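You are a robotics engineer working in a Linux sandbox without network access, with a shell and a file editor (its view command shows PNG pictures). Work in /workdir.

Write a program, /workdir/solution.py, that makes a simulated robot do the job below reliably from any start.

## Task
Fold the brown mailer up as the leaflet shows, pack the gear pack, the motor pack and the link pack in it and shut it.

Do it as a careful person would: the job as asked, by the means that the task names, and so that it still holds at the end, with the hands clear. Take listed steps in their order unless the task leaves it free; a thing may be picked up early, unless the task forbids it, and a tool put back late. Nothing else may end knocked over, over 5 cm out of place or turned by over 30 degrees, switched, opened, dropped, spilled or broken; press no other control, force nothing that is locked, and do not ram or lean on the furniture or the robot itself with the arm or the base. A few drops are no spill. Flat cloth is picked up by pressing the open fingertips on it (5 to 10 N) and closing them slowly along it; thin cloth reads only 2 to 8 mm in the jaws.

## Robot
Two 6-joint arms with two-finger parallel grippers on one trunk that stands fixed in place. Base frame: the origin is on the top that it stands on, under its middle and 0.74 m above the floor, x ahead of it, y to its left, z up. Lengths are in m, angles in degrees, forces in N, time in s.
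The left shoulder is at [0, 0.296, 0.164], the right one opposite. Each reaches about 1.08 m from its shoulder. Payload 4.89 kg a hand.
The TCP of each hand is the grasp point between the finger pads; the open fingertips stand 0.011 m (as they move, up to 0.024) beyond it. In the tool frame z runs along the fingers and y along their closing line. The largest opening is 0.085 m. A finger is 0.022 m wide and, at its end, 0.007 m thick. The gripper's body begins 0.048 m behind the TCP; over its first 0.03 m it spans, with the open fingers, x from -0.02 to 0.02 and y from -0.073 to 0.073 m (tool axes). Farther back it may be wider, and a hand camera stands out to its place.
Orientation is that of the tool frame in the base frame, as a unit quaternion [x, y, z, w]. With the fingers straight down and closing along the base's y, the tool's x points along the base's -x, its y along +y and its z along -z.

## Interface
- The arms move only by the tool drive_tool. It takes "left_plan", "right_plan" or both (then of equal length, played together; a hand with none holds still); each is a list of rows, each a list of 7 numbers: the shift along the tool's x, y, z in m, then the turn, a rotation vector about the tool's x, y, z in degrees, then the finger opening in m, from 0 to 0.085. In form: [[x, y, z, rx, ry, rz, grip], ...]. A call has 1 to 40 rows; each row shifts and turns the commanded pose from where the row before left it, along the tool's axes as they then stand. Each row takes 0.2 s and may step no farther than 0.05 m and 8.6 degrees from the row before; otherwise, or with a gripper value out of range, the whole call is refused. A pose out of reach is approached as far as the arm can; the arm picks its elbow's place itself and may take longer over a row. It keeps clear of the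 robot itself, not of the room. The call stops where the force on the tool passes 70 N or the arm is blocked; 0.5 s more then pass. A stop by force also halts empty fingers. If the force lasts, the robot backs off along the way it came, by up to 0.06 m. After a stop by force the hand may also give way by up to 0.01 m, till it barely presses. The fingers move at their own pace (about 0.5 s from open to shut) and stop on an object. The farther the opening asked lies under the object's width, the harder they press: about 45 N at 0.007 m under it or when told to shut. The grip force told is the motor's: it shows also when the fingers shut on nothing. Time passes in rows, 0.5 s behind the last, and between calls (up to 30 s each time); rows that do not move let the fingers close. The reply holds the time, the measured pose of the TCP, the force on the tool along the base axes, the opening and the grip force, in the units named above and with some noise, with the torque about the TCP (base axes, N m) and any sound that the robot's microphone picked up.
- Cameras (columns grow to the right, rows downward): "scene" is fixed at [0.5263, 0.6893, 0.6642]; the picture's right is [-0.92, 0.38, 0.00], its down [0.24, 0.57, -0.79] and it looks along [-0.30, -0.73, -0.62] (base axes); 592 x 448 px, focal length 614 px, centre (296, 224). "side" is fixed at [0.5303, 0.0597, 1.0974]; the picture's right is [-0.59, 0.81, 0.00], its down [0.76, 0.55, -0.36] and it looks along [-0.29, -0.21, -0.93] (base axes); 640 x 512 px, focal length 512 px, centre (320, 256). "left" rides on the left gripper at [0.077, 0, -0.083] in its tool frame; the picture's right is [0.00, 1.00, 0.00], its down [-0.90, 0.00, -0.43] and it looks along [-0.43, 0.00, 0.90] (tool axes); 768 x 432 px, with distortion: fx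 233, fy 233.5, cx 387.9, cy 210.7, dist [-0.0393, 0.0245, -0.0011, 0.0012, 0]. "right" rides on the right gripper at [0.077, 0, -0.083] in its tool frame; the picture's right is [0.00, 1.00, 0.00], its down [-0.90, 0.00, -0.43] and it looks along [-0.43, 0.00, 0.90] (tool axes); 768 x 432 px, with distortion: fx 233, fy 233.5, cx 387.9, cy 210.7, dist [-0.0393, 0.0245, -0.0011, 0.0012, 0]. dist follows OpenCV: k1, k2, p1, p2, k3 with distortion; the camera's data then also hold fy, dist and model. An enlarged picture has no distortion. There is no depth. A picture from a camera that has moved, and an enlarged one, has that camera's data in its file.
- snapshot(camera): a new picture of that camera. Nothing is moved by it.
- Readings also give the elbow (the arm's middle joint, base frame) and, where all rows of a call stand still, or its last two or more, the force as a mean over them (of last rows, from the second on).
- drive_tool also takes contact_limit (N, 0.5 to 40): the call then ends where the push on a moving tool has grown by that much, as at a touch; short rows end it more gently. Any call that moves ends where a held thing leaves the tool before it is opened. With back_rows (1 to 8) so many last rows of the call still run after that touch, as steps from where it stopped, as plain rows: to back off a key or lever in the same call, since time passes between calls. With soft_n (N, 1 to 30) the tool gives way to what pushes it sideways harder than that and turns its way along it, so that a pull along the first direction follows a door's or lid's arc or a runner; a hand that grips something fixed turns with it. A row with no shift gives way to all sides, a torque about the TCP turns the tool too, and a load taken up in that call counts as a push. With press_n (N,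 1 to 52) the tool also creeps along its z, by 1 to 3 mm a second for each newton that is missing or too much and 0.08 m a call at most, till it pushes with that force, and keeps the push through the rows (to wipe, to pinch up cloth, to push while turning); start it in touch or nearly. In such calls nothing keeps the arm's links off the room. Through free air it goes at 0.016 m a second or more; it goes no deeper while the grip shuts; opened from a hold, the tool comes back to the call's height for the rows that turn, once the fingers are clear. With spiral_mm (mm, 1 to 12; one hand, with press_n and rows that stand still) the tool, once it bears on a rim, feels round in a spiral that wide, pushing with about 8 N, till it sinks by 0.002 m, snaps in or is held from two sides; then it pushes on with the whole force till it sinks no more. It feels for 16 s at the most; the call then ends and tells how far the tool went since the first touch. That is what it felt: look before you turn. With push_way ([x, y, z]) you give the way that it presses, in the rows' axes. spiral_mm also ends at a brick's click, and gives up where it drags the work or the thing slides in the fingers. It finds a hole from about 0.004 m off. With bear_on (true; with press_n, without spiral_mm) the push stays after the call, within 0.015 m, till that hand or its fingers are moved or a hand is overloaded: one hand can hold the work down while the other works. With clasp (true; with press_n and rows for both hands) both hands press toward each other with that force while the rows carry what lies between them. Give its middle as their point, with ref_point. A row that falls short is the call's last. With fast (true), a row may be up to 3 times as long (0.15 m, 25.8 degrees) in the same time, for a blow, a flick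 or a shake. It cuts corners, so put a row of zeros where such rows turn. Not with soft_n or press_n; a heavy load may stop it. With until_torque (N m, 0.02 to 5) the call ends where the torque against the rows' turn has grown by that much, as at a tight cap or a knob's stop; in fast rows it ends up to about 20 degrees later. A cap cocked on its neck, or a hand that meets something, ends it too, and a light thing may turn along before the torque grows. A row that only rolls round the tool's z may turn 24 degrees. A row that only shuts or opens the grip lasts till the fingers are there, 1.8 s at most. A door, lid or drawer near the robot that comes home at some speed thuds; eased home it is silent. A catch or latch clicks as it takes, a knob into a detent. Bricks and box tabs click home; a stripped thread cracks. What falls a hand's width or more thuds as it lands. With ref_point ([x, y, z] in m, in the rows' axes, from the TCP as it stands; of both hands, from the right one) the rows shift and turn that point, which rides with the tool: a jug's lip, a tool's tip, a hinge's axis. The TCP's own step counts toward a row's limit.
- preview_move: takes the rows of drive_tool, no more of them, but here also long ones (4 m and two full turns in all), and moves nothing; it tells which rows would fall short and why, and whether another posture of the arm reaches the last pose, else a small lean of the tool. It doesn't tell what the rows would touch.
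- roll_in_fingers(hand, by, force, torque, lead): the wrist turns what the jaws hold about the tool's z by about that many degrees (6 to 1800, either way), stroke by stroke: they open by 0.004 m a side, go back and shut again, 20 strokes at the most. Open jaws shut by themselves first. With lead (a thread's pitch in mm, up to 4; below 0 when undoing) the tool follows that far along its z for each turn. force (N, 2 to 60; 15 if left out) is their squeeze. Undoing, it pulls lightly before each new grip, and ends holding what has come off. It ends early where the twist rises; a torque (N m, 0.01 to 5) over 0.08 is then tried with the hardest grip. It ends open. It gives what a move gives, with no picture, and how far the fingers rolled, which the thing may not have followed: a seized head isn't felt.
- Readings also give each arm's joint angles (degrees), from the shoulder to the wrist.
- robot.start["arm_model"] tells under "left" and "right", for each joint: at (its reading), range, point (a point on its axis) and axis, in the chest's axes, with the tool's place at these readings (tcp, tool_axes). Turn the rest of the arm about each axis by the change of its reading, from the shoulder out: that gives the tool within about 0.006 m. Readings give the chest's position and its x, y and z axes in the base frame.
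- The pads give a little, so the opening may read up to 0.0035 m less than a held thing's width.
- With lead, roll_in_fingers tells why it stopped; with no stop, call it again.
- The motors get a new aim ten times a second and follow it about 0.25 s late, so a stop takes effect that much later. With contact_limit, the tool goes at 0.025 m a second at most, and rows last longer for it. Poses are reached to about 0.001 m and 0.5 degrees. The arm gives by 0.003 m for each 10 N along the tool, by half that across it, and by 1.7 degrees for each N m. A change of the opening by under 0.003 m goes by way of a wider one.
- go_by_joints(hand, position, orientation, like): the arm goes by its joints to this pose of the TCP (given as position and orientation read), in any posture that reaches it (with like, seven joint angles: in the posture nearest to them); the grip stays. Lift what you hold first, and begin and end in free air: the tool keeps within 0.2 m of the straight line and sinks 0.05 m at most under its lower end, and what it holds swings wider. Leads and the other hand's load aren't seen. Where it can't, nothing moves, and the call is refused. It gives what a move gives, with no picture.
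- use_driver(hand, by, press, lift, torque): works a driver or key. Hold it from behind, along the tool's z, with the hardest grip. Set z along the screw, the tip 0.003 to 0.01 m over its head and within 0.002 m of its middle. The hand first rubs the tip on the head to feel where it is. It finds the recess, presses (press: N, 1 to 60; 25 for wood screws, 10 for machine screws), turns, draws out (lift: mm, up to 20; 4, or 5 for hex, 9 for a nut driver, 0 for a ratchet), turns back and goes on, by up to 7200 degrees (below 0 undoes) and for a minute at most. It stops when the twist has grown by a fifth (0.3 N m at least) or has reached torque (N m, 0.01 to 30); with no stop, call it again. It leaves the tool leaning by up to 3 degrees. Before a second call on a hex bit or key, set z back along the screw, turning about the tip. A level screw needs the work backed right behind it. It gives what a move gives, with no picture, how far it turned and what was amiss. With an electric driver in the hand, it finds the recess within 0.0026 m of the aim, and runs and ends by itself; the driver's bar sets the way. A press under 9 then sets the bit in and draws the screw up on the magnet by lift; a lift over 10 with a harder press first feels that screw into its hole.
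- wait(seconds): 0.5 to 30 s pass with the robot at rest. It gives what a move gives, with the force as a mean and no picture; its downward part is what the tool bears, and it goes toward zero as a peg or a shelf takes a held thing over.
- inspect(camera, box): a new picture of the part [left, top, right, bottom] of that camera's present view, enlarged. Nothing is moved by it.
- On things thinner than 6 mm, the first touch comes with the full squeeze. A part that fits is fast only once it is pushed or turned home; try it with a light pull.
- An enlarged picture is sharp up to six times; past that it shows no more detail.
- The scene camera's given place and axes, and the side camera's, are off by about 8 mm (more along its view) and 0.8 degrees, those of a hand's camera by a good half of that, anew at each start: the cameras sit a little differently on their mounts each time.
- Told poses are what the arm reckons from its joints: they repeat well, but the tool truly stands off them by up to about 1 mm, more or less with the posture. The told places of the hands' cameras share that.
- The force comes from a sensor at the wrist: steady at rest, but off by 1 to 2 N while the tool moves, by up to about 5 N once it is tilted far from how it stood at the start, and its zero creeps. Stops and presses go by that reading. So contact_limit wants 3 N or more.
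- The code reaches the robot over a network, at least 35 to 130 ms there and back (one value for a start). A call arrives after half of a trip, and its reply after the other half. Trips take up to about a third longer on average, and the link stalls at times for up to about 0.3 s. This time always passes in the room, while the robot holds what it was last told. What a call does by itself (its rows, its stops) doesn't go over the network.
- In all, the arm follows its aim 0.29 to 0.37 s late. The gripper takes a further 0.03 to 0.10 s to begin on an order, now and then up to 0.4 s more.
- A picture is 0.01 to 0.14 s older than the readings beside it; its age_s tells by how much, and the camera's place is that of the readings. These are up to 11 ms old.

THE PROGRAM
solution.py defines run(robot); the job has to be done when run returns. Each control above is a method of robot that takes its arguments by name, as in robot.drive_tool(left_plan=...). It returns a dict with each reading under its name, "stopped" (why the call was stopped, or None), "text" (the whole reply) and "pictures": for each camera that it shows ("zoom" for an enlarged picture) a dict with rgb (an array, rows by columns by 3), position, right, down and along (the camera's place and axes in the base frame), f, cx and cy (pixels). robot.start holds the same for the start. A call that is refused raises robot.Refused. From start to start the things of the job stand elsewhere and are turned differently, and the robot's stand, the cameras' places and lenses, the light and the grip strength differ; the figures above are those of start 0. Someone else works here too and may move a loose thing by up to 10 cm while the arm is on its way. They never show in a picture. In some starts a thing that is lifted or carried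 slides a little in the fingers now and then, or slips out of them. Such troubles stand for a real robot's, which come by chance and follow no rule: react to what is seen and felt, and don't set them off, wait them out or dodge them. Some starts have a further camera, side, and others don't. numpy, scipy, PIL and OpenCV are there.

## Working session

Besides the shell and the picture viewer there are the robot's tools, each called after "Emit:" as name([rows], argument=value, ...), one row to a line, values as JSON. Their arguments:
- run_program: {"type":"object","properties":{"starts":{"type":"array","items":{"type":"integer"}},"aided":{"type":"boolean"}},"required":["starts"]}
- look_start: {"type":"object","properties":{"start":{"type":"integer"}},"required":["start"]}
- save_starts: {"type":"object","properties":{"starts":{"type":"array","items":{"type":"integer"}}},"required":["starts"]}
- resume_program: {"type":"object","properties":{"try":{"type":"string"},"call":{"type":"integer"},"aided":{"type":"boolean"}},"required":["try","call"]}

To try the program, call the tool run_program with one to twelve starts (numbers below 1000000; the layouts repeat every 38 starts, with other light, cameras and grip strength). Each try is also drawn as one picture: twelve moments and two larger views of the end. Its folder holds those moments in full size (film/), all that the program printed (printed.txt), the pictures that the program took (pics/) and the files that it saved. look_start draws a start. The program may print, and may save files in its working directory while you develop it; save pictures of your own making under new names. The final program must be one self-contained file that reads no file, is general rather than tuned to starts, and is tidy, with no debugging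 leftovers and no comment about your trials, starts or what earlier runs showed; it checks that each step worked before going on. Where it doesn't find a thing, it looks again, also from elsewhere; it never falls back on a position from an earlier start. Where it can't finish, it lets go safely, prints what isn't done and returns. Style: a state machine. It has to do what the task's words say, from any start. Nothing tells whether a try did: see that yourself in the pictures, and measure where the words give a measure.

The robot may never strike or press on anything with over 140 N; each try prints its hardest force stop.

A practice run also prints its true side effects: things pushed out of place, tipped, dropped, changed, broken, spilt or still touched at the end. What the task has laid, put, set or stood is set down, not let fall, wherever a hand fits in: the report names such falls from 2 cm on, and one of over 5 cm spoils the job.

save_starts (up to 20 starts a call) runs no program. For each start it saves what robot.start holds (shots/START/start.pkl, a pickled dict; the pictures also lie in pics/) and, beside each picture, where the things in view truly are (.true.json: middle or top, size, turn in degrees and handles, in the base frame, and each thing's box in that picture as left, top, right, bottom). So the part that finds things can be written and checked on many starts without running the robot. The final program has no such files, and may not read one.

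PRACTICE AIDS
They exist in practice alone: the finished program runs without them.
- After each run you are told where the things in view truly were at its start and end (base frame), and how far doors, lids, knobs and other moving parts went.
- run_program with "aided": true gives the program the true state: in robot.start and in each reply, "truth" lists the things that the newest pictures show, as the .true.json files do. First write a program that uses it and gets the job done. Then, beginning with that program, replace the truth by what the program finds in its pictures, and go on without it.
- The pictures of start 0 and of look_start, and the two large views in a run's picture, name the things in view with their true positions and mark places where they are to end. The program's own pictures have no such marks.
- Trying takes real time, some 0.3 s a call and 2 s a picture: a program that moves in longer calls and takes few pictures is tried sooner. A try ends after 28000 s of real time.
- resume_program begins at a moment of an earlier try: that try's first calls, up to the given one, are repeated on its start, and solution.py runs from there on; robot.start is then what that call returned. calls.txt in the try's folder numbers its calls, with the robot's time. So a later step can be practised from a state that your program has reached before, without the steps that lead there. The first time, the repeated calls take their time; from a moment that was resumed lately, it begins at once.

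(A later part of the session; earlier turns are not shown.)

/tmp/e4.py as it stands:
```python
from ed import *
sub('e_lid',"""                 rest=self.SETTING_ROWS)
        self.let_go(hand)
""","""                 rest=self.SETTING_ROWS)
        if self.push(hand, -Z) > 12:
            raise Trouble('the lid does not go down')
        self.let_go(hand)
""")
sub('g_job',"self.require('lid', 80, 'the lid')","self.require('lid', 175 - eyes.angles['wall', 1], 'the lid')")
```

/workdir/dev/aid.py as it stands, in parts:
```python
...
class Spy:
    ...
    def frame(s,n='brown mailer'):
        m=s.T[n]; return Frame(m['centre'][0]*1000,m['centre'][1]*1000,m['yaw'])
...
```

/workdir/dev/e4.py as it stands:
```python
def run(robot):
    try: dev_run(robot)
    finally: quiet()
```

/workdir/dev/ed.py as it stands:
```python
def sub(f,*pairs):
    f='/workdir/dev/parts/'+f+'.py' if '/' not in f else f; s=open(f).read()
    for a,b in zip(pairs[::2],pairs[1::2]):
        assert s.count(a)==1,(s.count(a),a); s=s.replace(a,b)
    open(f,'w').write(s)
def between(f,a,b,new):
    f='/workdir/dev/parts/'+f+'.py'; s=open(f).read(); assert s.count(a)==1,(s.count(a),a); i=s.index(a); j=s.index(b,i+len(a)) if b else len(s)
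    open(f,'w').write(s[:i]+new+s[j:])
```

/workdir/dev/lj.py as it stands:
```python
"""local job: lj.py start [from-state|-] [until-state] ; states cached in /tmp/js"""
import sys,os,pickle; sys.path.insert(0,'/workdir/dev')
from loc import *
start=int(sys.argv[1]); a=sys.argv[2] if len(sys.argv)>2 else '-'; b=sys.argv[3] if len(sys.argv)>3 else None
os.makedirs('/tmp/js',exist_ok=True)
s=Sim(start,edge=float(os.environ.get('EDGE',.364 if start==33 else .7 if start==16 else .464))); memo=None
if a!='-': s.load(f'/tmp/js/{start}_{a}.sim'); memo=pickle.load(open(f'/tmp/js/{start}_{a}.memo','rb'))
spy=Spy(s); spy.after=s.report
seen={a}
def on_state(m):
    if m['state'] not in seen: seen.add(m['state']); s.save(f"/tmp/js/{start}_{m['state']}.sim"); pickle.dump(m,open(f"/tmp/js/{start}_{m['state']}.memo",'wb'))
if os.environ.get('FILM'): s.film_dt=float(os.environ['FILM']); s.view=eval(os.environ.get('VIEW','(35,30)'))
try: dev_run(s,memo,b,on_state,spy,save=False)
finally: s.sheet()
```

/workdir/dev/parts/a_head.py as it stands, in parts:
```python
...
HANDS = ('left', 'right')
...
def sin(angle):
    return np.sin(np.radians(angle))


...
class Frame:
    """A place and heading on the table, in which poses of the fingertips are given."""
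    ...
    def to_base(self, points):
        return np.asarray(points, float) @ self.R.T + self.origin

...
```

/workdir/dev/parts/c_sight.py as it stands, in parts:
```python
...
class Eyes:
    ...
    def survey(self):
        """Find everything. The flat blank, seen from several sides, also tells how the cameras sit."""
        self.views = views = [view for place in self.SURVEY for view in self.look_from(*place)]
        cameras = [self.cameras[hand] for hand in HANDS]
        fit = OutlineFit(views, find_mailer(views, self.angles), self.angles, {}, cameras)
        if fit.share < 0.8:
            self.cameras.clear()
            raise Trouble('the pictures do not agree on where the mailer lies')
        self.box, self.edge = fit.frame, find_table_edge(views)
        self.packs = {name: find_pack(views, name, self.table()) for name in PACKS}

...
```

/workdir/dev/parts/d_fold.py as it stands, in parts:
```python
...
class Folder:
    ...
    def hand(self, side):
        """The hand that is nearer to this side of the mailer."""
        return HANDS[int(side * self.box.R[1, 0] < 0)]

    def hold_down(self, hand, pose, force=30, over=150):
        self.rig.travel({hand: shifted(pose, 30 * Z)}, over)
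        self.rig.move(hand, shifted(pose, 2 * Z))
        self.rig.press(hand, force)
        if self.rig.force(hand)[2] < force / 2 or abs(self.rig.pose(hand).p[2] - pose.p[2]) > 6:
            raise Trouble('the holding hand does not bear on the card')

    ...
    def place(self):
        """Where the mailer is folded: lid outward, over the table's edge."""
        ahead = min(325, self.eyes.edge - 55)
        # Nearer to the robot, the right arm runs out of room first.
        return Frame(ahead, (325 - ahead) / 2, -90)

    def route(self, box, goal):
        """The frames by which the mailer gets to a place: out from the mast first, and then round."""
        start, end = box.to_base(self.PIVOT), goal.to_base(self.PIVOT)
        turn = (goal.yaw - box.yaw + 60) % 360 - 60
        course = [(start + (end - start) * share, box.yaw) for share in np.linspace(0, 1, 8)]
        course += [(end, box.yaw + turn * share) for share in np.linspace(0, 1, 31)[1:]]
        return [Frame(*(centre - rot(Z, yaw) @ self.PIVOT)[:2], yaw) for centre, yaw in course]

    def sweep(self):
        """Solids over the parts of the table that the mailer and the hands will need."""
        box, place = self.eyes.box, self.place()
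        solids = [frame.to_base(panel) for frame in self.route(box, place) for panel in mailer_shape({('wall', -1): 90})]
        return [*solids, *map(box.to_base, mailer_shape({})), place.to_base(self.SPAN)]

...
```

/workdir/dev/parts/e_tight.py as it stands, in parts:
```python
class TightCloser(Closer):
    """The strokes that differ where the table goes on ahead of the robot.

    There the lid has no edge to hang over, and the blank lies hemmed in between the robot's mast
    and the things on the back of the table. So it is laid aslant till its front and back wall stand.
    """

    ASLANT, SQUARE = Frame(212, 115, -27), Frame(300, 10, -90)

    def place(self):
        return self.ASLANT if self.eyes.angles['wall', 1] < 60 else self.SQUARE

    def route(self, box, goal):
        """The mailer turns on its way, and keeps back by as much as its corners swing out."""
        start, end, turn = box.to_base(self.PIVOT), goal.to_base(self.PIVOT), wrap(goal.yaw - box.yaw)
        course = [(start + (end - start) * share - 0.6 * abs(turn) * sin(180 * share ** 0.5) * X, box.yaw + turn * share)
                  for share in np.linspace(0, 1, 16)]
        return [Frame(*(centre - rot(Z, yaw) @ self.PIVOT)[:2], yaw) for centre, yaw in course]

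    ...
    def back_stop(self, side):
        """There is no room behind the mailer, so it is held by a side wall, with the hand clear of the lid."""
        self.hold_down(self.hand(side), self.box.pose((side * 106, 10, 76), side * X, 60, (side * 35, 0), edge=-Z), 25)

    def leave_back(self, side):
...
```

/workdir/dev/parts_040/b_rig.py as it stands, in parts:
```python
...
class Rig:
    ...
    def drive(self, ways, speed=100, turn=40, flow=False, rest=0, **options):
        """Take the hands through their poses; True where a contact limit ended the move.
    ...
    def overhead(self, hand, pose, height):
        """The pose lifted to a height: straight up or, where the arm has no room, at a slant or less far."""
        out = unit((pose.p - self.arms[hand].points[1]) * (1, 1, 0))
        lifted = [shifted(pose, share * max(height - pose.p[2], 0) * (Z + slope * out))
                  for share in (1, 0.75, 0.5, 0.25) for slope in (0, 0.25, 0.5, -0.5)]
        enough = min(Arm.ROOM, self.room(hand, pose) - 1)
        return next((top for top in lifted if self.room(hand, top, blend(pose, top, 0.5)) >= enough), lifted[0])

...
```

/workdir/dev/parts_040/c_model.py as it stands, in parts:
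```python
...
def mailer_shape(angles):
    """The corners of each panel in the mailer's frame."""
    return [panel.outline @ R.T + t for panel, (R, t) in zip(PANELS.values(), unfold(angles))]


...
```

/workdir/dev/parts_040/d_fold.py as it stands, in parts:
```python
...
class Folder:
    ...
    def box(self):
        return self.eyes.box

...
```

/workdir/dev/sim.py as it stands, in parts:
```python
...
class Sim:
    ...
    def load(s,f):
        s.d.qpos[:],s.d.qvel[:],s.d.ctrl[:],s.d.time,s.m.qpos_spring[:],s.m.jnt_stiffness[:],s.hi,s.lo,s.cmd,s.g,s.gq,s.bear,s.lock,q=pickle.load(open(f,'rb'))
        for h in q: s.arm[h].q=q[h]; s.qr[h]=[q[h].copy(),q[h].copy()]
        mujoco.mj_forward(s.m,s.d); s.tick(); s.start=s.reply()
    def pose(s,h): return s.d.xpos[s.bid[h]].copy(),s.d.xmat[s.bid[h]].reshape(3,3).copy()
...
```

View /workdir/runs/041_start16/pics/000_scene.png

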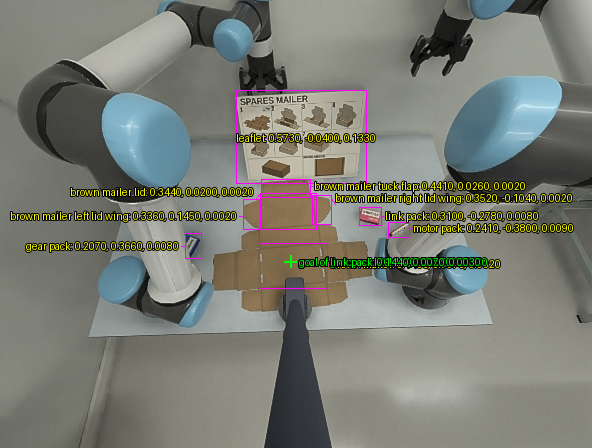

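View /workdir/runs/041_start16/pics/000_side.png

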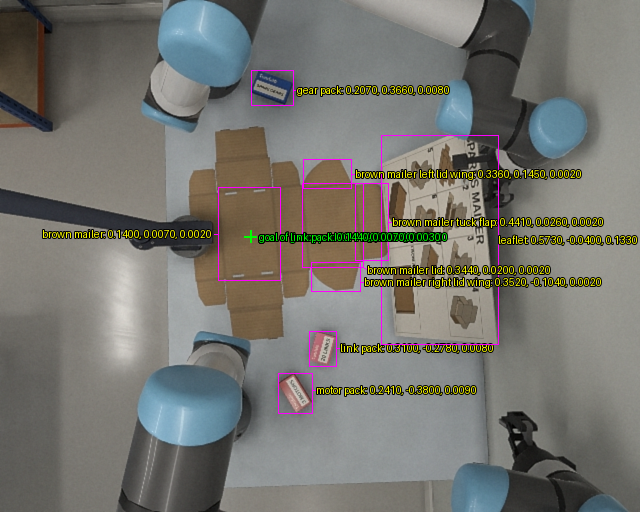

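```bash
cd /workdir && cat dev/aid.py dev/loc.py; ls /tmp/js | grep '^16'; nproc
```

```text
np.set_printoptions(precision=1,suppress=True,linewidth=220)
class Spy:
    """dev wrapper: keeps truth, logs every call"""
    def __init__(s,robot,log=True):
        s.r=robot; s.start=robot.start; s.Refused=robot.Refused; s.T={}; s.log=log; s.n=0; s.shown={}; s.note(robot.start); s.after=None
    def note(s,r):
        for t in r.get('truth') or []: s.T[t['name'].replace('brown mailer ','')]=t
        return r
    def frame(s,n='brown mailer'):
        m=s.T[n]; return Frame(m['centre'][0]*1000,m['centre'][1]*1000,m['yaw'])
    def state(s):
        out=[]
        for n,t in s.T.items():
            if 'now' in t:
                if abs(t['now']-s.shown.get(n,0))>0.7: s.shown[n]=t['now']; out.append(''.join(w[0] for w in n.split()).upper()+f"={t['now']:.0f}")
            elif 'tilt' in t and n.endswith(('mailer','pack')):
                k=(*[round(c*1000) for c in t['centre']],round(t['yaw']),t['tilt'])
                if k!=s.shown.get(n): s.shown[n]=k; out.append(n[:5]+str(k).replace(' ',''))
        return ' '.join(out)
    def drive_tool(s,**k):
        r=s.note(s.r.drive_tool(**k)); s.n+=1
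        if s.log:
            import sys
            f=sys._getframe(1)
            while f.f_code.co_name in('_send','drive','move','travel','press'): f=f.f_back
            B=s.frame() if 'brown mailer' in s.T else Frame(0,0,0); txt=''
            for h in HANDS:
                if h+'_plan' in k:
                    P=Pose(np.array(r[h+'_position'])*1000,Rotation.from_quat(r[h+'_orientation']).as_matrix(),r[h+'_width']*1000)
                    txt+=f" {h[0].upper()}({','.join('%.1f'%v for v in B.tip(P))}) F({','.join('%.0f'%v for v in np.array(r[h+'_ft_force'])@B.R)}) w{P.grip:.0f}"
            st=r['stopped'] or ''; st='TOUCH' if 'as much as' in st else st[:90]
            snd=' '.join(l for l in r['text'].split('\n') if re.search('click|thud|sound|hear|crack',l))[-100:]
            print(f"{s.n} {r['t']:.0f}s {f.f_code.co_name}{txt} {st} {snd} | {s.state()}")
        if s.after: s.after()
        return r
    def __getattr__(s,n):
        def f(**k):
            s.n+=1; return s.note(getattr(s.r,n)(**k))
        return f
def quiet(): print(' '*2600)
import pickle,base64,zlib
def tname(k):
    if k in('lid','tuck'): return {'lid':'lid','tuck':'tuck flap'}[k]
    if k[0]=='wall': return ('back' if k[1]>0 else 'front')+' wall'
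    return ('right ' if k[1]>0 else 'left ')+{'outer':'outer wall','ridge':'wall top','inner':'inner wall','wing':'lid wing','ear':('back' if k[-1]>0 else 'front')+' ear'}[k[0]]
def fr(f): return f and (float(f.origin[0]),float(f.origin[1]),float(f.yaw))
def eyes_state(e): return dict(cams={n:([float(x) for x in c.white],[float(x) for x in c.mount]) for n,c in e.cameras.items()},box=fr(e.box),edge=float(e.edge),angles={k:float(v) for k,v in e.angles.items()},packs={k:fr(v) for k,v in e.packs.items()})
def set_eyes(e,d):
    for n,(w,m) in d['cams'].items(): e.cameras[n].white=np.array(w); e.cameras[n].mount=np.array(m)
    e.box=d['box'] and Frame(*d['box']); e.edge=d['edge']; e.angles=dict(d['angles']); e.packs={k:v and Frame(*v) for k,v in d['packs'].items()}
class Halt(BaseException): pass
def dev_run(robot,memo=None,until=None,on_state=None,spy=None,save=True,prep=None):
    spy=spy or Spy(robot); job=Job(spy); e=job.eyes; LOG={'states':[],'looks':[],'watch':[]}
    def dump():
        if save: pickle.dump(LOG,open('log.pkl','wb'))
    look,watch=e.look,e.watch
    def look2(*names):
        v=look(*names)
        for n in names: LOG['looks'].append((n,tuple(job.rig.pose(n)) if n in HANDS else None,{k:{a:b for a,b in t.items() if a in('centre','yaw','tilt','now')} for k,t in spy.T.items()},eyes_state(e)))
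        return v
    def watch2(*cr,**k):
        LOG['watch'].append((len(LOG['looks']),eyes_state(e),[tuple(c) for c in cr],k))
        try: watch(*cr,**k)
        finally:
            out=f'   SEE ({e.box.origin[0]:.0f},{e.box.origin[1]:.0f},{e.box.yaw:.1f}) q={getattr(OutlineFit,"last",0):.2f}'
            if 'brown mailer' in spy.T: B=spy.frame(); d=B.to_local(e.box.origin); out+=f' err({d[0]:.1f},{d[1]:.1f},{wrap(e.box.yaw-B.yaw):.1f})'
            for n,a in e.angles.items():
                if n!='floor':
                    t=spy.T.get(tname(n),{}).get('now')
                    if (abs(a-t)>3 if t is not None else abs(a-LOG['watch'][-1][1]['angles'][n])>4) or n in [c[0] for c in cr]: out+=' '+''.join(w[0] for w in tname(n).split()).upper()+f'={a:.0f}'+(f'/{t:.0f}' if t is not None else '')
            print(out)
    e.look,e.watch=look2,watch2
    if not hasattr(OutlineFit,'last'):
        init=OutlineFit.__init__; OutlineFit.last=0
        def init2(s,*a,**k): init(s,*a,**k); OutlineFit.last=s.share
        OutlineFit.__init__=init2
    for st,(step,bn,nxt) in list(job.states.items()):
        def step2(st=st,step=step):
            m=dict(state=st.name,call=spy.n+(memo['call'] if memo else 0),eyes=eyes_state(e),grips={h:float(job.rig.aim[h].grip) for h in HANDS}); LOG['states'].append(m); dump()
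            print('==',st.name,m['call'])
            if on_state: on_state(m)
            if st.name==until: raise Halt
            return step()
        job.states[st]=step2,bn,nxt
    if prep: prep(job,spy)
    try:
        if memo:
            set_eyes(e,memo['eyes'])
            if e.edge==np.inf: job.folder=TightCloser(job.rig,e)
            for h in HANDS: job.rig.aim[h]=job.rig.aim[h]._replace(grip=memo['grips'][h])
            e.views=e.look(*HANDS); job.run(State[memo['state']])
        else: job.run()
    except Halt: pass
    finally: dump()
    spy.shown={}; print('END',spy.state())
    return job
"""local harness"""
import sys,glob; sys.path.insert(0,'/workdir/dev')
import sim as S
from sim import Sim,things
for _f in sorted(glob.glob('/workdir/dev/parts/[a-h]_*.py')): exec(compile(open(_f).read(),_f,'exec'),globals())
exec(open('/workdir/dev/aid.py').read(),globals())
def resume(f,log=True,start=6,edge=.43,**k):
    s=Sim(start,edge=edge,**k); s.load(f); spy=Spy(s,log); rig=Rig(spy); F=Closer(rig); F.box=spy.frame()
    for h in HANDS: rig.aim[h]=rig.aim[h]._replace(grip=s.g[h]*1000)
    if log: spy.after=s.report
    return s,spy,rig,F
import mujoco
class Geo:
    """static clearance queries in the planning model"""
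    def __init__(g,box):
        g.s=s=Sim(6,place=(box.origin[0]/1000,box.origin[1]/1000,box.yaw),edge=.49); s.nopacks(); g.rig=Rig(s); g.box=box
        g.hg={h:[i for i in range(s.m.ngeom) if s.m.geom(i).name.split()[0]==h and s.m.geom_contype[i]>1] for h in HANDS}
    def card(g,**A):
        for n,a in A.items():
            for k,m in enumerate(g.s.names):
                if m.replace(' ','_').endswith(n): g.s.d.qpos[g.s.qa[k]]=np.radians(a)
    def hand(g,h,P):
        d=g.s.d; d.joint(h).qpos[:3]=P.p/1000; d.joint(h).qpos[3:]=Rotation.from_matrix(P.R).as_quat(scalar_first=True); q=S.g2q(P.grip/1000)
        for k in 'ab': d.joint(h+k+'1').qpos[0]=q; d.joint(h+k+'2').qpos[0]=-q
    def cloud(g,i):
        if not hasattr(g,'cl'): list(g.s.faces()); g.cl={}
        if i not in g.cl:
            v,f,_=g.s.hull[i]; P=[]
            for t in f:
                n=int(max(np.linalg.norm(v[t]-v[np.roll(t,1)],axis=1))/.006)+1
                P+=[(a*v[t[0]]+b*v[t[1]]+(n-a-b)*v[t[2]])/n for a in range(n+1) for b in range(n+1-a)]
            P=np.array(P); _,k=np.unique(np.round(P/.004),axis=0,return_index=True); g.cl[i]=np.vstack([v,P[k]])
        return g.cl[i]
    def gap(g,h,names,skip=()):
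        s=g.s; mujoco.mj_kinematics(s.m,s.d); best=(60,'')
        ids=[i for i in g.hg[h] if s.m.geom(i).name.split()[1][:3] not in skip]
        P=np.vstack([g.cloud(i)@s.d.geom_xmat[i].reshape(3,3).T+s.d.geom_xpos[i] for i in ids])*1000; who=np.concatenate([[i]*len(g.cloud(i)) for i in ids])
        for n in names:
            if n=='table': d=P[:,2]; w=who
            else:
                p=[p for p in S.PAN if p[0]==n][0]; B=s.d.body(n); L=(P-B.xpos*1000)@B.xmat.reshape(3,3)+(*(p[2] or (0,0)),0); V=np.array(p[4],float)
                k=(np.abs(L[:,2])<25)&(L[:,:2]>V.min(0)-25).all(1)&(L[:,:2]<V.max(0)+25).all(1); L=L[k]; w=who[k]
                if not len(L): continue
                E=np.roll(V,-1,0)-V; N=np.c_[E[:,1],-E[:,0]]/np.linalg.norm(E,axis=1)[:,None]; N*=np.sign(((V-V.mean(0))*N).sum(1))[:,None]
                o=np.maximum((L[:,:2]@N.T-(V*N).sum(1)).max(1),0); d=np.hypot(o,np.maximum(np.abs(L[:,2])-1.5,0))
            k=d.argmin(); best=min(best,(round(float(d[k]),1),s.m.geom(w[k]).name.split()[1]+'|'+n))
        return best
    def arms(g,poses):
        q={h:g.rig.arms[h].inverse(P) for h,P in poses.items()}
        r=min(g.rig.arms[h].room(q[h]) for h in q)
        if len(q)==2 and r>-99: r=min(r,min(segment_gap(a,b) for a in g.rig.arms['left'].links(q['left'])[4:] for b in g.rig.arms['right'].links(q['right'])[4:]))
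        return r
16_BACK_WALL.memo
16_BACK_WALL.sim
16_FRONT_WALL.memo
16_FRONT_WALL.sim
16_GEAR.memo
16_GEAR.sim
16_LEFT_EARS.memo
16_LEFT_EARS.sim
16_LEFT_INNER.memo
16_LEFT_INNER.sim
16_LEFT_OUTER.memo
16_LEFT_OUTER.sim
16_LEFT_WING.memo
16_LEFT_WING.sim
16_LID.memo
16_LID.sim
16_LINK.memo
16_LINK.sim
16_MOTOR.memo
16_MOTOR.sim
16_RIGHT_EARS.memo
16_RIGHT_EARS.sim
16_RIGHT_INNER.memo
16_RIGHT_INNER.sim
16_RIGHT_OUTER.memo
16_RIGHT_OUTER.sim
16_RIGHT_WING.memo
16_RIGHT_WING.sim
16_SHUT.memo
16_SHUT.sim
16_SURVEY.memo
16_SURVEY.sim
2
```

```bash
cd /workdir && (time python3 dev/lj.py 16 FRONT_WALL BACK_WALL) 2>&1 | ALL=1 W=170 dev/flt | head -90
```

```text
== FRONT_WALL 11
3 11s make_way R(483.8,367.1,320.0) F(-0,-0,0) w85   | brown(140,7,2,-86,0) gear (207,366,8,-22,0) motor(241,-380,8,120,0) link (310,-278,8,72,0)
8 16s pick L(-353.1,92.1,7.5) F(-0,0,0) w55   | 
    pk 0.8 0 l.pada|gear pack 20.3, l.padb|gear pack 21.5  
9 18s pick L(-340.1,119.1,94.2) F(0,-0,-0) w55   | gear (235,355,95,-22,0)
    pk 4.7 0 l.pada|gear pack 19.9, l.padb|gear pack 18.3  
10 24s put L(394.3,233.1,94.2) F(0,0,-0) w55   | gear (400,-370,95,90,0)
    pk 17.3 0 l.pada|gear pack 19.5, l.padb|gear pack 18.1  
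11 25s set_down L(424.2,231.0,31.3) F(0,0,-0) w55   | gear (400,-400,32,90,0)
    pk 4.6 0 l.pada|gear pack 19.5, l.padb|gear pack 18.0  
12 27s set_down L(423.9,231.0,7.6) F(-0,-0,0) w55 TOUCH  | gear (400,-400,8,90,0)
    pk 2.3 0 l.pada|gear pack 20.2, l.padb|gear pack 19.6  
13 28s set_down L(422.2,231.1,11.0) F(-0,0,0) w69   | 
    pk 0.6 0 l.pada|gear pack 17.6, l.padb|gear pack 12.9  
21 40s pick R(296.2,149.1,7.6) F(-0,-0,1) w48   | link (310,-278,8,71,0)
    pk 0 1.5 r.pada|link pack 18.2, r.padb|link pack 20.9  
22 42s pick R(268.6,160.9,94.3) F(0,0,-0) w48   | link (319,-250,95,71,0)
    pk 0 4.7 r.pada|link pack 17.8, r.padb|link pack 19.0  
23 44s put R(312.2,9.4,94.3) F(-0,-0,-0) w48   | link (171,-304,95,45,0)
    pk 0 15.2 r.pada|link pack 17.8, r.padb|link pack 18.9  
24 46s set_down R(331.9,-13.2,31.3) F(-0,0,-0) w48   | link (150,-325,32,45,0)
    pk 0 4.6 r.pada|link pack 17.8, r.padb|link pack 19.0  
25 48s set_down R(331.7,-13.0,7.7) F(-0,-0,-0) w48 TOUCH  | link (150,-325,8,45,0)
    pk 0 1.4 r.pada|link pack 18.9, r.padb|link pack 19.1  
26 49s set_down R(330.7,-11.8,10.9) F(-0,0,0) w62   | 
    pk 0 0.6 r.pada|link pack 12.3, r.padb|link pack 16.7  
   SEE (140,7,-86.0) q=0.97 err(-0.1,0.3,0.0)
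34 60s hold_down R(149.9,0.4,3.5) F(0,0,14) w60   | 
    pk 0 14.2 r.pada|r.outer wall 2.0, r.padb|r.outer wall 1.9  
35 63s hold_down L(59.8,230.4,33.0) F(0,0,-0) w60   | 
    pk 14.5 14.1 r.pada|r.outer wall 2.0, r.padb|r.outer wall 1.9  
36 64s hold_down L(59.8,230.4,5.0) F(0,0,-0) w60   | 
    pk 4.1 14.1 r.pada|r.outer wall 2.0, r.padb|r.outer wall 1.9  
37 65s hold_down L(59.8,230.4,3.5) F(-0,0,14) w60   | 
    pk 14.2 14.1 r.pada|r.outer wall 2.0, r.padb|r.outer wall 1.9, l.pada|lid 2.1, l.padb|lid 1.6, l.padb|r.lid wing 0.8  
38 73s haul L(-79.0,306.7,2.7) F(2,-2,14) w61 R(116.6,156.9,3.5) F(-1,-2,15) w60   | brown(151,64,2,-58,0)
    pk 19.9 30.1 l.pada|lid 10.5, l.padb|lid 6.8, l.padb|r.lid wing 0.4, r.pada|r.outer wall 7.5, r.padb|r.outer wall 8.2, r.padb|r.back ear 9.5, tuck flap|leaflet 10.4, l.padb|tuck flap 8.5, r.pada|r.back ear 4.7, r.padb|r.lid wing 6.3, l.pada|tuck flap 8.3, r.padb|lid 2.5  
39 74s let_go L(-77.7,308.3,127.7) F(-0,-0,0) w60   | brown(150,63,2,-58,0)
    pk 11.1 1.0 tuck flap|leaflet 7.5, r.padb|lid 0.4, l.padb|tuck flap 6.4, r.padb|r.lid wing 1.0, r.pada|r.back ear 1.9  
40 75s _settle L(-78.7,307.5,131.7) F(0,0,0) w60   | 
    pk 1.4 0.8 tuck flap|leaflet 2.8  
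41 76s let_go R(116.7,157.3,131.5) F(0,-0,0) w60   | 
    pk 0 9.4 tuck flap|leaflet 2.1  
42 80s look_from L(-28.2,176.3,220.0) F(-0,0,0) w85 R(226.9,18.2,219.7) F(0,0,0) w85   | 
    pk 20.6 20.5 tuck flap|leaflet 1.0  
   SEE (150,63,-58.1) q=0.97 err(0.3,0.2,0.1)
45 82s hold_down R(150.4,0.4,32.7) F(-0,0,-0) w60   | 
    pk 0 14.5 tuck flap|leaflet 0.5  
46 82s hold_down R(150.3,0.4,4.7) F(-0,0,-0) w60   | 
    pk 0 4.1 tuck flap|leaflet 0.5  
47 84s hold_down R(150.3,0.4,3.5) F(0,0,14) w60   | 
    pk 0 14.2 tuck flap|leaflet 0.4, r.pada|r.outer wall 1.9, r.padb|r.outer wall 1.8  
48 87s hold_down L(60.0,230.2,33.0) F(0,0,-0) w60   | 
    pk 14.5 14.2 r.pada|r.outer wall 1.9, r.padb|r.outer wall 1.8  
49 88s hold_down L(60.0,230.2,5.0) F(-0,-0,-0) w60   | 
    pk 4.1 14.2 r.pada|r.outer wall 1.9, r.padb|r.outer wall 1.8  
50 89s hold_down L(60.0,230.2,3.5) F(-0,0,14) w60   | 
    pk 14.2 14.2 tuck flap|leaflet 1.4, r.pada|r.outer wall 1.9, r.padb|r.outer wall 1.8, l.pada|lid 2.0, l.padb|lid 1.5, l.padb|r.lid wing 0.9  
51 94s haul L(50.1,237.4,3.5) F(4,-5,15) w60 R(149.9,12.7,3.5) F(-2,-0,15) w60   | brown(209,110,2,-30,0)
    pk 19.1 17.4 tuck flap|leaflet 1.4, l.pada|lid 5.9, l.padb|lid 7.2, l.padb|r.lid wing 0.6, r.pada|r.outer wall 5.7, r.padb|r.outer wall 5.5  
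52 95s let_go L(49.5,238.0,127.3) F(0,0,0) w60   | 
    pk 13.6 0.8 l.pada|lid 2.4, l.padb|lid 2.0, r.pada|r.outer wall 0.9, r.padb|r.outer wall 0.9  
   SEE (209,110,-29.7) q=0.96 err(0.2,-0.3,-0.0)
60 104s hold_down L(-6.2,65.8,3.5) F(2,0,37) w86   | 
    pk 36.8 0 l.padb|base 9.3, l.pada|back wall 9.3  
62 108s raise_front R(88.2,-164.8,39.8) F(-0,-0,-0) w0   | 
    pk 36.6 16.4 l.padb|base 9.2, l.pada|back wall 9.2  
63 110s rub_up R(88.2,-124.8,7.8) F(-0,-0,-0) w0   | 
    pk 36.4 5.9 l.padb|base 9.1, l.pada|back wall 9.2  
64 111s rub_up R(88.2,-124.8,3.1) F(-0,0,0) w0 TOUCH  | 
    pk 36.4 4.0 l.padb|base 9.2, l.pada|back wall 9.2, r.pada|front wall 0.6, r.padb|front wall 0.6  
65 113s rub_up R(88.2,-157.8,0.1) F(0,0,0) w0   | 
    pk 36.4 4.5 l.padb|base 9.2, l.pada|back wall 9.2  
66 114s rub_up R(88.3,-150.4,0.1) F(0,-0,-0) w0 TOUCH  | 
    pk 36.4 5.3 l.padb|base 9.1, l.pada|back wall 9.2, r.pada|front wall 0.7, r.padb|front wall 0.9  
67 115s rub_up R(88.1,-150.4,0.3) F(1,-10,0) w0   | 
    pk 36.4 11.2 l.padb|base 9.2, r.padb|front wall 2.0, l.pada|back wall 9.2, r.pada|front wall 1.5  
68 116s rub_up R(87.9,-150.4,0.4) F(3,-14,0) w0   | brown(209,111,2,-29,0)
    pk 36.6 16.1 l.padb|base 9.4, r.pada|front wall 2.3, r.padb|front wall 3.6, l.pada|back wall 9.1  
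69 119s rub_up R(86.7,-120.5,58.0) F(0,-2,0) w0   | brown(210,112,2,-29,0) FW=55
    pk 36.8 20.8 l.padb|base 9.5, r.pada|front wall 4.8, r.padb|front wall 7.9, l.pada|back wall 9.1  
70 120s rub_up R(86.1,-173.5,25.0) F(0,0,-0) w0   | FW=26
    pk 36.4 6.9 l.padb|base 9.2, r.padb|front wall 2.0, l.pada|back wall 9.1  
Trouble with raising the front wall: the rim slipped off the fingertip
71 121s release R(86.1,-173.5,24.7) F(-0,0,0) w14   | 
    pk 36.4 0 l.padb|base 9.2, l.pada|back wall 9.2  
72 122s let_go R(86.1,-173.5,195.8) F(0,-0,0) w14   | 
    pk 36.4 10.0 l.padb|base 9.1, l.pada|back wall 9.2  
73 123s release L(-6.1,64.1,4.2) F(0,0,3) w85   | 
    pk 4.3 0 l.padb|base 3.7, l.pada|back wall 3.9  
```

```bash
cd /workdir && cat > /tmp/e1.py <<'E'
from ed import *
sub('e_tight', """        self.hold_down(self.hand(side), self.box.pose((side * 106, 10, 76), side * X, 60, (side * 35, 0), edge=-Z), 25)
""","""        hold = self.box.pose((side * 106, 10, 76), -Y, 30, (side * 45, 0), jaw=-side * X)
        self.hold_down(self.hand(side), hold, 28)
""",
"""        course = [(start + (end - start) * share - 0.6 * abs(turn) * sin(180 * share ** 0.5) * X, box.yaw + turn * share)
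                  for share in np.linspace(0, 1, 16)]
""","""        back = -0.6 * abs(turn) * X
        course = [(start + (end - start) * share + back * sin(180 * share ** 0.5), box.yaw + turn * share)
                  for share in np.linspace(0, 1, 16)]
""")
sub('d_fold',"""        box, place = self.eyes.box, self.place()
        solids = [frame.to_base(panel) for frame in self.route(box, place) for panel in mailer_shape({('wall', -1): 90})]
""","""        box, place, shape = self.box, self.place(), mailer_shape({('wall', -1): 90})
        solids = [frame.to_base(panel) for frame in self.route(box, place) for panel in shape]
""")
E
PYTHONPATH=dev python3 /tmp/e1.py && (time python3 dev/lj.py 16 SHUT) 2>&1 | ALL=1 W=170 dev/flt | head -70
```

```text
== SHUT 381
3 634s hold_down L(-116.7,10.4,95.4) F(-0,-0,0) w30   | brown(339,10,2,-91,0) gear (319,-45,11,178,0) motor(316,8,12,176,0) link (311,59,11,178,0) FW=91 BW=91 L=8 LFE=90 
4 635s hold_down L(-116.7,10.4,67.4) F(0,-0,-0) w30   | LLW=85
5 636s hold_down L(-118.3,10.2,64.0) F(1,0,27) w32   | brown(339,10,1,-91,0) motor(316,8,11,176,0)
    pk 26.8 0 l.padb|l.wall top 13.5  
6 639s hold_lid R(15.2,30.2,292.3) F(-0,0,-0) w85   | brown(339,11,1,-91,0) gear (319,-44,11,178,0)
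    pk 26.7 29.0 l.padb|l.wall top 13.5  
7 640s hold_lid R(15.1,38.6,243.0) F(-0,0,-0) w85   | 
    pk 26.7 5.3 l.padb|l.wall top 13.4  
8 641s hold_lid R(15.1,67.7,239.5) F(-0,-0,-0) w14   | BW=89 L=3 TF=-2
    pk 26.6 4.9 l.padb|l.wall top 13.4  
9 642s pinch R(15.2,67.7,239.6) F(-0,-0,1) w2   | BW=88 TF=-1
    pk 26.6 0.7 l.padb|l.wall top 13.6, r.pada|tuck flap 11.6, r.padb|tuck flap 18.2  
10 646s fold_tuck R(15.3,119.4,181.2) F(0,1,4) w2   | motor(315,8,11,176,0) link (310,59,11,178,0) L=-39 TF=115
    pk 26.8 9.7 r.pada|tuck flap 21.0, r.padb|tuck flap 18.4, l.padb|l.wall top 13.8  
11 648s fold_tuck R(15.1,15.6,213.3) F(-3,0,0) w2   | motor(316,8,11,176,0) link (311,59,11,179,0) BW=91 L=6 TF=65
    pk 26.8 6.8 r.pada|tuck flap 35.7, r.padb|tuck flap 14.1, l.padb|l.wall top 13.8  
12 650s fold_tuck R(15.6,-31.2,228.5) F(0,-0,0) w30   | link (311,60,11,179,0) L=-7 TF=64
    pk 26.7 5.3 r.pada|tuck flap 10.9, r.padb|tuck flap 11.0, l.padb|l.wall top 13.4  
13 654s shut R(1.0,76.1,184.7) F(-0,-0,3) w74   | motor(316,9,11,176,0) L=-6 TF=84
    pk 26.6 24.3 l.padb|l.wall top 13.5, r.pada|tuck flap 1.5  
14 659s shut R(0.8,-40.2,96.7) F(-0,-0,3) w40   | brown(340,11,1,-90,0) gear (320,-44,11,179,0) FW=85 BW=86 L=78 TF=93 LLW=88 RLW=88
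    pk 26.6 4.1 r.pada|tuck flap 5.3, l.padb|l.wall top 13.7, r.padb|lid 4.2, l.padb|l.lid wing 1.0  
15 665s shut R(0.9,-51.5,83.3) F(-0,2,27) w45   | brown(339,12,1,-91,0) gear (319,-44,11,178,0) motor(318,9,11,177,0) link (310,60,11,179,0) BW=91 L=84 LWT=91
    pk 26.6 28.4 r.padb|lid 15.2, l.padb|l.wall top 13.5  
Trouble with tucking the lid in: the lid does not go down
16 666s release L(-118.5,10.7,65.3) F(0,0,-0) w46   | brown(339,12,2,-91,0) motor(318,9,12,177,0)
    pk 1.5 3.9 r.padb|lid 9.3, l.padb|l.wall top 8.6  
17 667s let_go L(-118.5,10.8,205.3) F(-0,0,0) w46   | 
    pk 13.5 2.6 r.padb|lid 1.4  
18 668s release R(1.0,-51.5,85.9) F(0,0,-0) w58   | 
    pk 0 2.6 r.padb|lid 0.8  
19 669s let_go R(1.0,-51.5,201.3) F(-0,-0,0) w58   | TF=94
   SEE (338,12,-90.7) q=0.72 err(0.1,-0.2,-0.1) L=85/84 TF=90/94 RBE=83/90 RFE=81/90 LBE=83/90 LFE=82/90
The mailer is folded, packed and shut.
END brown(339,12,2,-91,0) gear (319,-44,11,178,0) motor(318,9,12,177,0) link (310,60,11,179,0) FW=85 BW=91 L=84 TF=94 LFE=90 LBE=90 LOW=90 LWT=90 LIW=90 LLW=88 RFE=90 RBE

real	0m8.738s
user	0m8.673s
sys	0m0.222s
```

```bash
cd /workdir && ls shots | tr '\n' ' '; python3 - <<'E'
import pickle,json,glob,os
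for s in (16,54,0,38):
    if os.path.exists(f'shots/{s}/start.pkl'):
        d=pickle.load(open(f'shots/{s}/start.pkl','rb')); print(s,d['left_position'],d['right_position'],list(d['pictures']))
        for f in sorted(glob.glob(f'shots/{s}/pics/*scene.true.json')):
            T=json.load(open(f)); T=T if isinstance(T,list) else T.get('things',T)
            for t in T:
                if t['name'] in('leaflet','brown mailer','gear pack'): print('   ',t)
E
(time python3 dev/lj.py 16 - FRONT_WALL) 2>&1 | ALL=1 W=170 dev/flt | head -30
```

```text
0 1 10 11 12 13 14 15 16 17 18 19 2 20 21 22 23 24 25 26 27 28 29 3 30 31 32 33 34 35 36 37 4 5 6 7 8 9 16 [0.6425, 0.0798, 0.2439] [0.619, -0.4161, 0.3359] ['scene', 'right', 'left', 'side']
    {'name': 'brown mailer', 'centre': [0.14, 0.007, 0.002], 'size': [0.216, 0.133, 0.003], 'yaw': -86.0, 'tilt': 0, 'foot_top_z': [0.0, 0.003], 'box': [259, 243, 327, 288]}
    {'name': 'gear pack', 'centre': [0.207, 0.366, 0.008], 'size': [0.09, 0.055, 0.016], 'yaw': -22.0, 'tilt': 0, 'foot_top_z': [0.0, 0.016], 'box': [185, 233, 201, 258]}
    {'name': 'leaflet', 'centre': [0.573, -0.04, 0.133], 'size': [0.42, 0.193, 0.265], 'yaw': -88.0, 'tilt': 0, 'foot_top_z': [0.0, 0.265], 'box': [236, 90, 366, 183]}
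0 [0.5605, 0.0265, 0.255] [0.6153, -0.4874, 0.3283] ['scene', 'right', 'left', 'side']
    {'name': 'brown mailer', 'centre': [0.245, -0.135, 0.002], 'size': [0.216, 0.133, 0.003], 'yaw': 128.0, 'tilt': 0, 'foot_top_z': [0.0, 0.003], 'box': [195, 178, 336, 255]}
    {'name': 'gear pack', 'centre': [0.276, -0.502, 0.008], 'size': [0.09, 0.055, 0.016], 'yaw': 122.0, 'tilt': 0, 'foot_top_z': [0.0, 0.016], 'box': [172, 108, 219, 135]}
== SURVEY 0
1 4s look_from L(-202.2,304.8,280.0) F(-0,-0,-0) w85 R(256.7,272.8,280.0) F(-0,0,0) w85   | brown(140,7,2,-86,0) gear (207,366,8,-22,0) motor(241,-380,8,120,0) link (310,
== FRONT_WALL 9
END brown(140,7,2,-86,0) gear (207,366,8,-22,0) motor(241,-380,8,120,0) link (310,-278,8,72,0)

real	0m2.948s
user	0m3.092s
sys	0m0.203s
```

Emit:
save_starts(starts=[54,92,130])

```text
shots/54: start.pkl, pics/000_scene.true.json, pics/000_right.true.json, pics/000_left.true.json, pics/000_side.true.json
shots/92: start.pkl, pics/000_scene.true.json, pics/000_right.true.json, pics/000_left.true.json, pics/000_side.true.json
shots/130: start.pkl, pics/000_scene.true.json, pics/000_right.true.json, pics/000_left.true.json, pics/000_side.true.json
```

```bash
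cd /workdir && python3 - <<'E'
import pickle,json,glob,os
for s in (16,54,92,130):
    if os.path.exists(f'shots/{s}/start.pkl'):
        d=pickle.load(open(f'shots/{s}/start.pkl','rb')); print(s,d['left_position'],d['right_position'],list(d['pictures']))
        for f in sorted(glob.glob(f'shots/{s}/pics/*scene.true.json')):
            T=json.load(open(f)); T=T if isinstance(T,list) else T.get('things',T)
            for t in T:
                if t['name'] in('leaflet','brown mailer','gear pack'): print('   ',t['name'],t['centre'],t['yaw'])
E
```

```text
16 [0.6425, 0.0798, 0.2439] [0.619, -0.4161, 0.3359] ['scene', 'right', 'left', 'side']
    brown mailer [0.14, 0.007, 0.002] -86.0
    gear pack [0.207, 0.366, 0.008] -22.0
    leaflet [0.573, -0.04, 0.133] -88.0
54 [0.5527, 0.0954, 0.2547] [0.5147, -0.4256, 0.2375] ['scene', 'right', 'left', 'side']
    brown mailer [0.14, 0.007, 0.002] -86.0
    gear pack [0.207, 0.366, 0.008] -22.0
    leaflet [0.573, -0.04, 0.133] -88.0
92 [0.552, 0.1, 0.2585] [0.5283, -0.4551, 0.2817] ['scene', 'right', 'left', 'side']
    brown mailer [0.14, 0.007, 0.002] -86.0
    gear pack [0.207, 0.366, 0.008] -22.0
    leaflet [0.573, -0.04, 0.133] -88.0
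130 [0.5445, 0.1347, 0.241] [0.6132, -0.4946, 0.2487] ['scene', 'right', 'left', 'side']
    brown mailer [0.14, 0.007, 0.002] -86.0
    gear pack [0.207, 0.366, 0.008] -22.0
    leaflet [0.573, -0.04, 0.133] -88.0
```

```bash
cd /workdir && cat > /tmp/e1.py <<'E'
from ed import *
sub('e_tight', "Frame(300, 10, -90)","Frame(310, 12, -90)")
sub('c_sight',"""        self.views = views = [view for place in self.SURVEY""","""        self.rig.drive({hand: [self.rig.overhead(hand, self.rig.aim[hand], 330)] for hand in HANDS}, speed=200)
        self.views = views = [view for place in self.SURVEY""")
E
PYTHONPATH=dev python3 /tmp/e1.py && (time python3 dev/lj.py 16 -) > /tmp/l16.log 2>&1; grep -v '^ *pk' /tmp/l16.log | grep -E '^==|Trouble|SEE|END|real|folded|Not' | cut -c1-200; grep -E 'WARN|leaflet' /tmp/l16.log | grep -oE 'WARN.*|[a-z. ]+\|leaflet [0-9.]+' | cut -c1-100 | head -40
```

```text
== SURVEY 0
== FRONT_WALL 10
   SEE (140,7,-86.0) q=0.97 err(-0.1,0.3,0.0)
   SEE (149,63,-59.2) q=0.96 err(0.2,0.2,0.0)
   SEE (207,110,-30.6) q=0.96 err(0.2,-0.3,-0.1)
Trouble with raising the front wall: the rim slipped off the fingertip
   SEE (208,111,-30.0) q=0.97 err(0.2,-0.4,-0.1) FW=24/26 RFE=-0/-0 LFE=0/-0
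== FRONT_WALL 85
   SEE (208,111,-30.0) q=0.97 err(0.2,-0.4,-0.1)
   SEE (208,111,-29.8) q=0.95 err(0.2,-0.3,-0.1) FW=91/93 RFE=-38/-38 LFE=-47/-48
== BACK_WALL 101
   SEE (208,108,-29.4) q=0.87 err(0.1,-0.5,-0.1) BW=88/92 L=-43/-48 TF=4/15 RBE=-49/-48 LBE=-41/-48
   SEE (310,12,-89.9) q=0.87 err(0.0,0.1,0.0) TF=4/15
== RIGHT_EARS 144
   SEE (306,14,-92.4) q=0.86 err(0.2,0.1,0.0) TF=4/15 RBE=84/89 RFE=85/88
== LEFT_EARS 160
   SEE (306,14,-92.3) q=0.89 err(-0.0,0.1,-0.0) TF=4/15 RBE=83/89 LBE=84/85 LFE=85/88
== LEFT_OUTER 176
   SEE (306,12,-92.4) q=0.86 err(-0.1,0.1,-0.0) TF=4/15 RBE=82/89 LFE=85/89 LOW=46/46 LWT=5/3 LIW=21/25
== RIGHT_OUTER 205
   SEE (305,14,-92.3) q=0.80 err(0.1,0.2,-0.0) TF=4/15 RBE=82/89 RFE=84/88 ROW=43/46 RWT=11/3 RIW=24/25 LFE=85/88 LIW=22/25
== RIGHT_INNER 234
   SEE (303,14,-92.7) q=0.79 err(0.4,0.1,-0.1) TF=4/15 RBE=83/90 RFE=84/90 ROW=90/90 RWT=90/90 RIW=90/90 LFE=84/88
== LEFT_INNER 255
   SEE (303,14,-92.4) q=0.71 err(0.0,-0.1,0.1) TF=4/15 RBE=83/90 RFE=83/90 LBE=84/90 LFE=84/90 LOW=90/90 LWT=90/90 LIW=90/90
== GEAR 275
== LINK 291
== MOTOR 316
== LID 341
   SEE (303,14,-92.4) q=0.71 err(0.1,-0.0,0.1) TF=4/15 RBE=83/90 RFE=84/90 LBE=84/90 LFE=84/90
   SEE (308,10,-90.7) q=0.74 err(-0.1,4.1,-0.9) FW=85/91 L=1/8 TF=2/16 RBE=85/90 RFE=81/90 LBE=84/90 LFE=82/90
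== RIGHT_WING 352
   SEE (326,18,-91.0) q=0.80 err(-0.1,0.4,-0.2) RBE=84/90 RFE=82/90 RLW=91/84 LBE=84/90 LFE=83/90
== LEFT_WING 365
   SEE (349,13,-90.8) q=0.79 err(-0.0,0.2,0.1) TF=-4/-0 RBE=84/90 RFE=83/90 RLW=90/84 LBE=84/90 LFE=83/90 LLW=91/85
== SHUT 378
Trouble with tucking the lid in: the lid does not go down
   SEE (349,14,-90.7) q=0.73 err(-0.0,-0.2,-0.0) L=85/84 TF=90/94 RBE=84/90 RFE=81/90 LBE=83/90 LFE=82/90
The mailer is folded, packed and shut.
END brown(349,14,2,-91,0) gear (329,-45,11,179,0) motor(328,9,12,177,0) link (321,64,11,179,0) FW=85 BW=91 L=84 TF=94 LFE=90 LBE=90 LOW=90 LWT=90 LIW=90 LLW=88 RFE=90 RBE=90 ROW=90 RWT=90 RIW=90 RLW=8
real	1m53.548s
 tuck flap|leaflet 11.0
 tuck flap|leaflet 7.6
 tuck flap|leaflet 2.9
 tuck flap|leaflet 2.1
 tuck flap|leaflet 1.1
 tuck flap|leaflet 0.5
 tuck flap|leaflet 0.5
 tuck flap|leaflet 0.4
 tuck flap|leaflet 1.3
 tuck flap|leaflet 1.3
WARN {'right w2-sh': 16}
WARN {'right w3-leaflet': 9, 'right fing-leaflet': 9}
WARN {'left w3-leaflet': 6, 'left fing-leaflet': 7}
WARN {'left w3-leaflet': 3, 'left fing-leaflet': 4}
WARN {'right w2-upper': 21}
WARN {'right w2-upper': 15}
WARN {'right w2-upper': 21}
WARN {'right w2-upper': 14}
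WARN {'right w2-upper': 16}
```

```bash
cd /workdir && grep -B1 -E 'WARN' /tmp/l16.log | sed -E 's/^ +pk.*WARN/   WARN/' | cut -c1-110; grep -E '^[0-9]+ ' /tmp/l16.log | awk '$1>=341 && $1<=366' | cut -c1-200; dev/build dev/e4.py
```

```text
94 141s raise_front R(88.2,-111.6,34.3) F(0,-1,-1) w0   | FW=49
   WARN {'right w2-sh': 16}
--
154 255s fold_ear R(141.8,142.1,17.0) F(-0,-0,-0) w0   | 
   WARN {'right w3-leaflet': 9, 'right fing-leaflet': 9}
--
169 293s fold_ear L(-191.4,142.5,27.0) F(0,-0,-0) w0   | 
   WARN {'left w3-leaflet': 6, 'left fing-leaflet': 7}
170 294s fold_ear L(-141.4,142.3,17.0) F(0,-0,-0) w0   | 
   WARN {'left w3-leaflet': 3, 'left fing-leaflet': 4}
--
219 381s pry R(255.6,9.8,21.4) F(-0,0,-0) w45   | 
   WARN {'right w2-upper': 21}
220 383s pry R(231.6,9.9,21.4) F(-0,0,-0) w45   | 
   WARN {'right w2-upper': 15}
221 385s pry R(206.7,9.9,60.3) F(0,0,-0) w45   | RWT=10 RIW=42
   WARN {'right w2-upper': 21}
--
228 400s raise_side R(209.9,-0.1,32.1) F(1,-0,0) w0   | LFE=88 ROW=12 RWT=8 RIW=41
   WARN {'right w2-upper': 14}
--
348 579s raise_lid R(127.5,35.0,146.9) F(0,0,0) w2   | brown(304,12,2,-91,0) gear (304,-47,11,175,0) motor(305
   WARN {'right w2-upper': 16}
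342 569s look_from L(-165.4,-25.6,220.0) F(-0,0,0) w85 R(180.7,-10.5,220.0) F(0,-0,-0) w85   | 
345 572s raise_lid R(189.3,162.8,150.1) F(-0,-0,0) w70   | 
346 573s raise_lid R(127.9,129.2,123.2) F(-0,-0,-0) w70   | 
347 574s pinch R(127.8,129.0,123.2) F(0,0,-0) w2   | brown(303,13,2,-92,0) gear (303,-40,11,176,0) motor(307,16,12,177,0) link (309,69,11,178,0) L=-50
348 579s raise_lid R(127.5,35.0,146.9) F(0,0,0) w2   | brown(304,12,2,-91,0) gear (304,-47,11,175,0) motor(305,9,12,176,0) link (303,65,11,178,0) BW=91 L=21 TF=16 RLW=1
349 581s raise_lid R(184.7,59.3,192.6) F(0,-0,0) w40   | brown(304,10,2,-90,0) gear (306,-51,11,176,0) motor(306,5,12,178,0) link (303,61,11,179,0) L=8 RLW=0
350 585s look_from L(-204.8,45.4,290.0) F(0,0,0) w85 R(211.6,44.0,290.0) F(-0,0,0) w85   | 
353 587s hold_lid L(-14.4,51.7,294.9) F(0,0,-0) w85   | 
354 588s hold_lid L(-14.3,55.1,245.0) F(0,0,-0) w85   | 
355 590s hold_lid L(-14.3,66.7,213.4) F(-0,-0,0) w14   | BW=87 L=2 TF=14
356 591s pinch L(-14.2,69.5,213.5) F(0,0,1) w2   | brown(301,11,2,-91,0) gear (304,-50,11,175,0) motor(304,6,12,176,0) link (302,62,11,178,0) BW=89 L=1 TF=1
357 593s fold_wing R(182.4,124.5,156.4) F(-0,-0,-0) w0   | 
358 594s fold_wing R(137.1,103.4,156.4) F(-0,-0,-0) w0   | 
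359 602s fold_wing R(66.1,15.6,156.4) F(2,-2,-1) w0   | brown(326,21,4,-90,1) gear (315,-46,12,173,1) motor(316,9,13,180,1) link (297,62,14,-179,1) BW=90 L=9 TF=-9 RLW=147
360 604s fold_wing R(172.4,-30.4,156.4) F(0,0,0) w0   | brown(326,18,3,-91,1) gear (313,-48,12,171,1) motor(315,6,13,178,1) link (297,60,12,179,1) BW=91 L=7 RLW=84
361 604s release L(-7.0,44.5,215.3) F(0,-0,-0) w40   | brown(326,18,2,-91,0) gear (313,-49,11,171,0) motor(315,6,12,178,0) link (297,59,11,179,0) TF=-0
362 605s let_go L(-7.0,44.5,298.0) F(-0,-0,0) w40   | 
363 609s look_from L(-197.4,24.3,290.0) F(-0,0,0) w85 R(222.5,30.2,290.0) F(0,-0,-0) w85   | 
366 611s hold_lid R(15.0,36.8,293.3) F(0,0,-0) w85   | 
2012 solution.py
```

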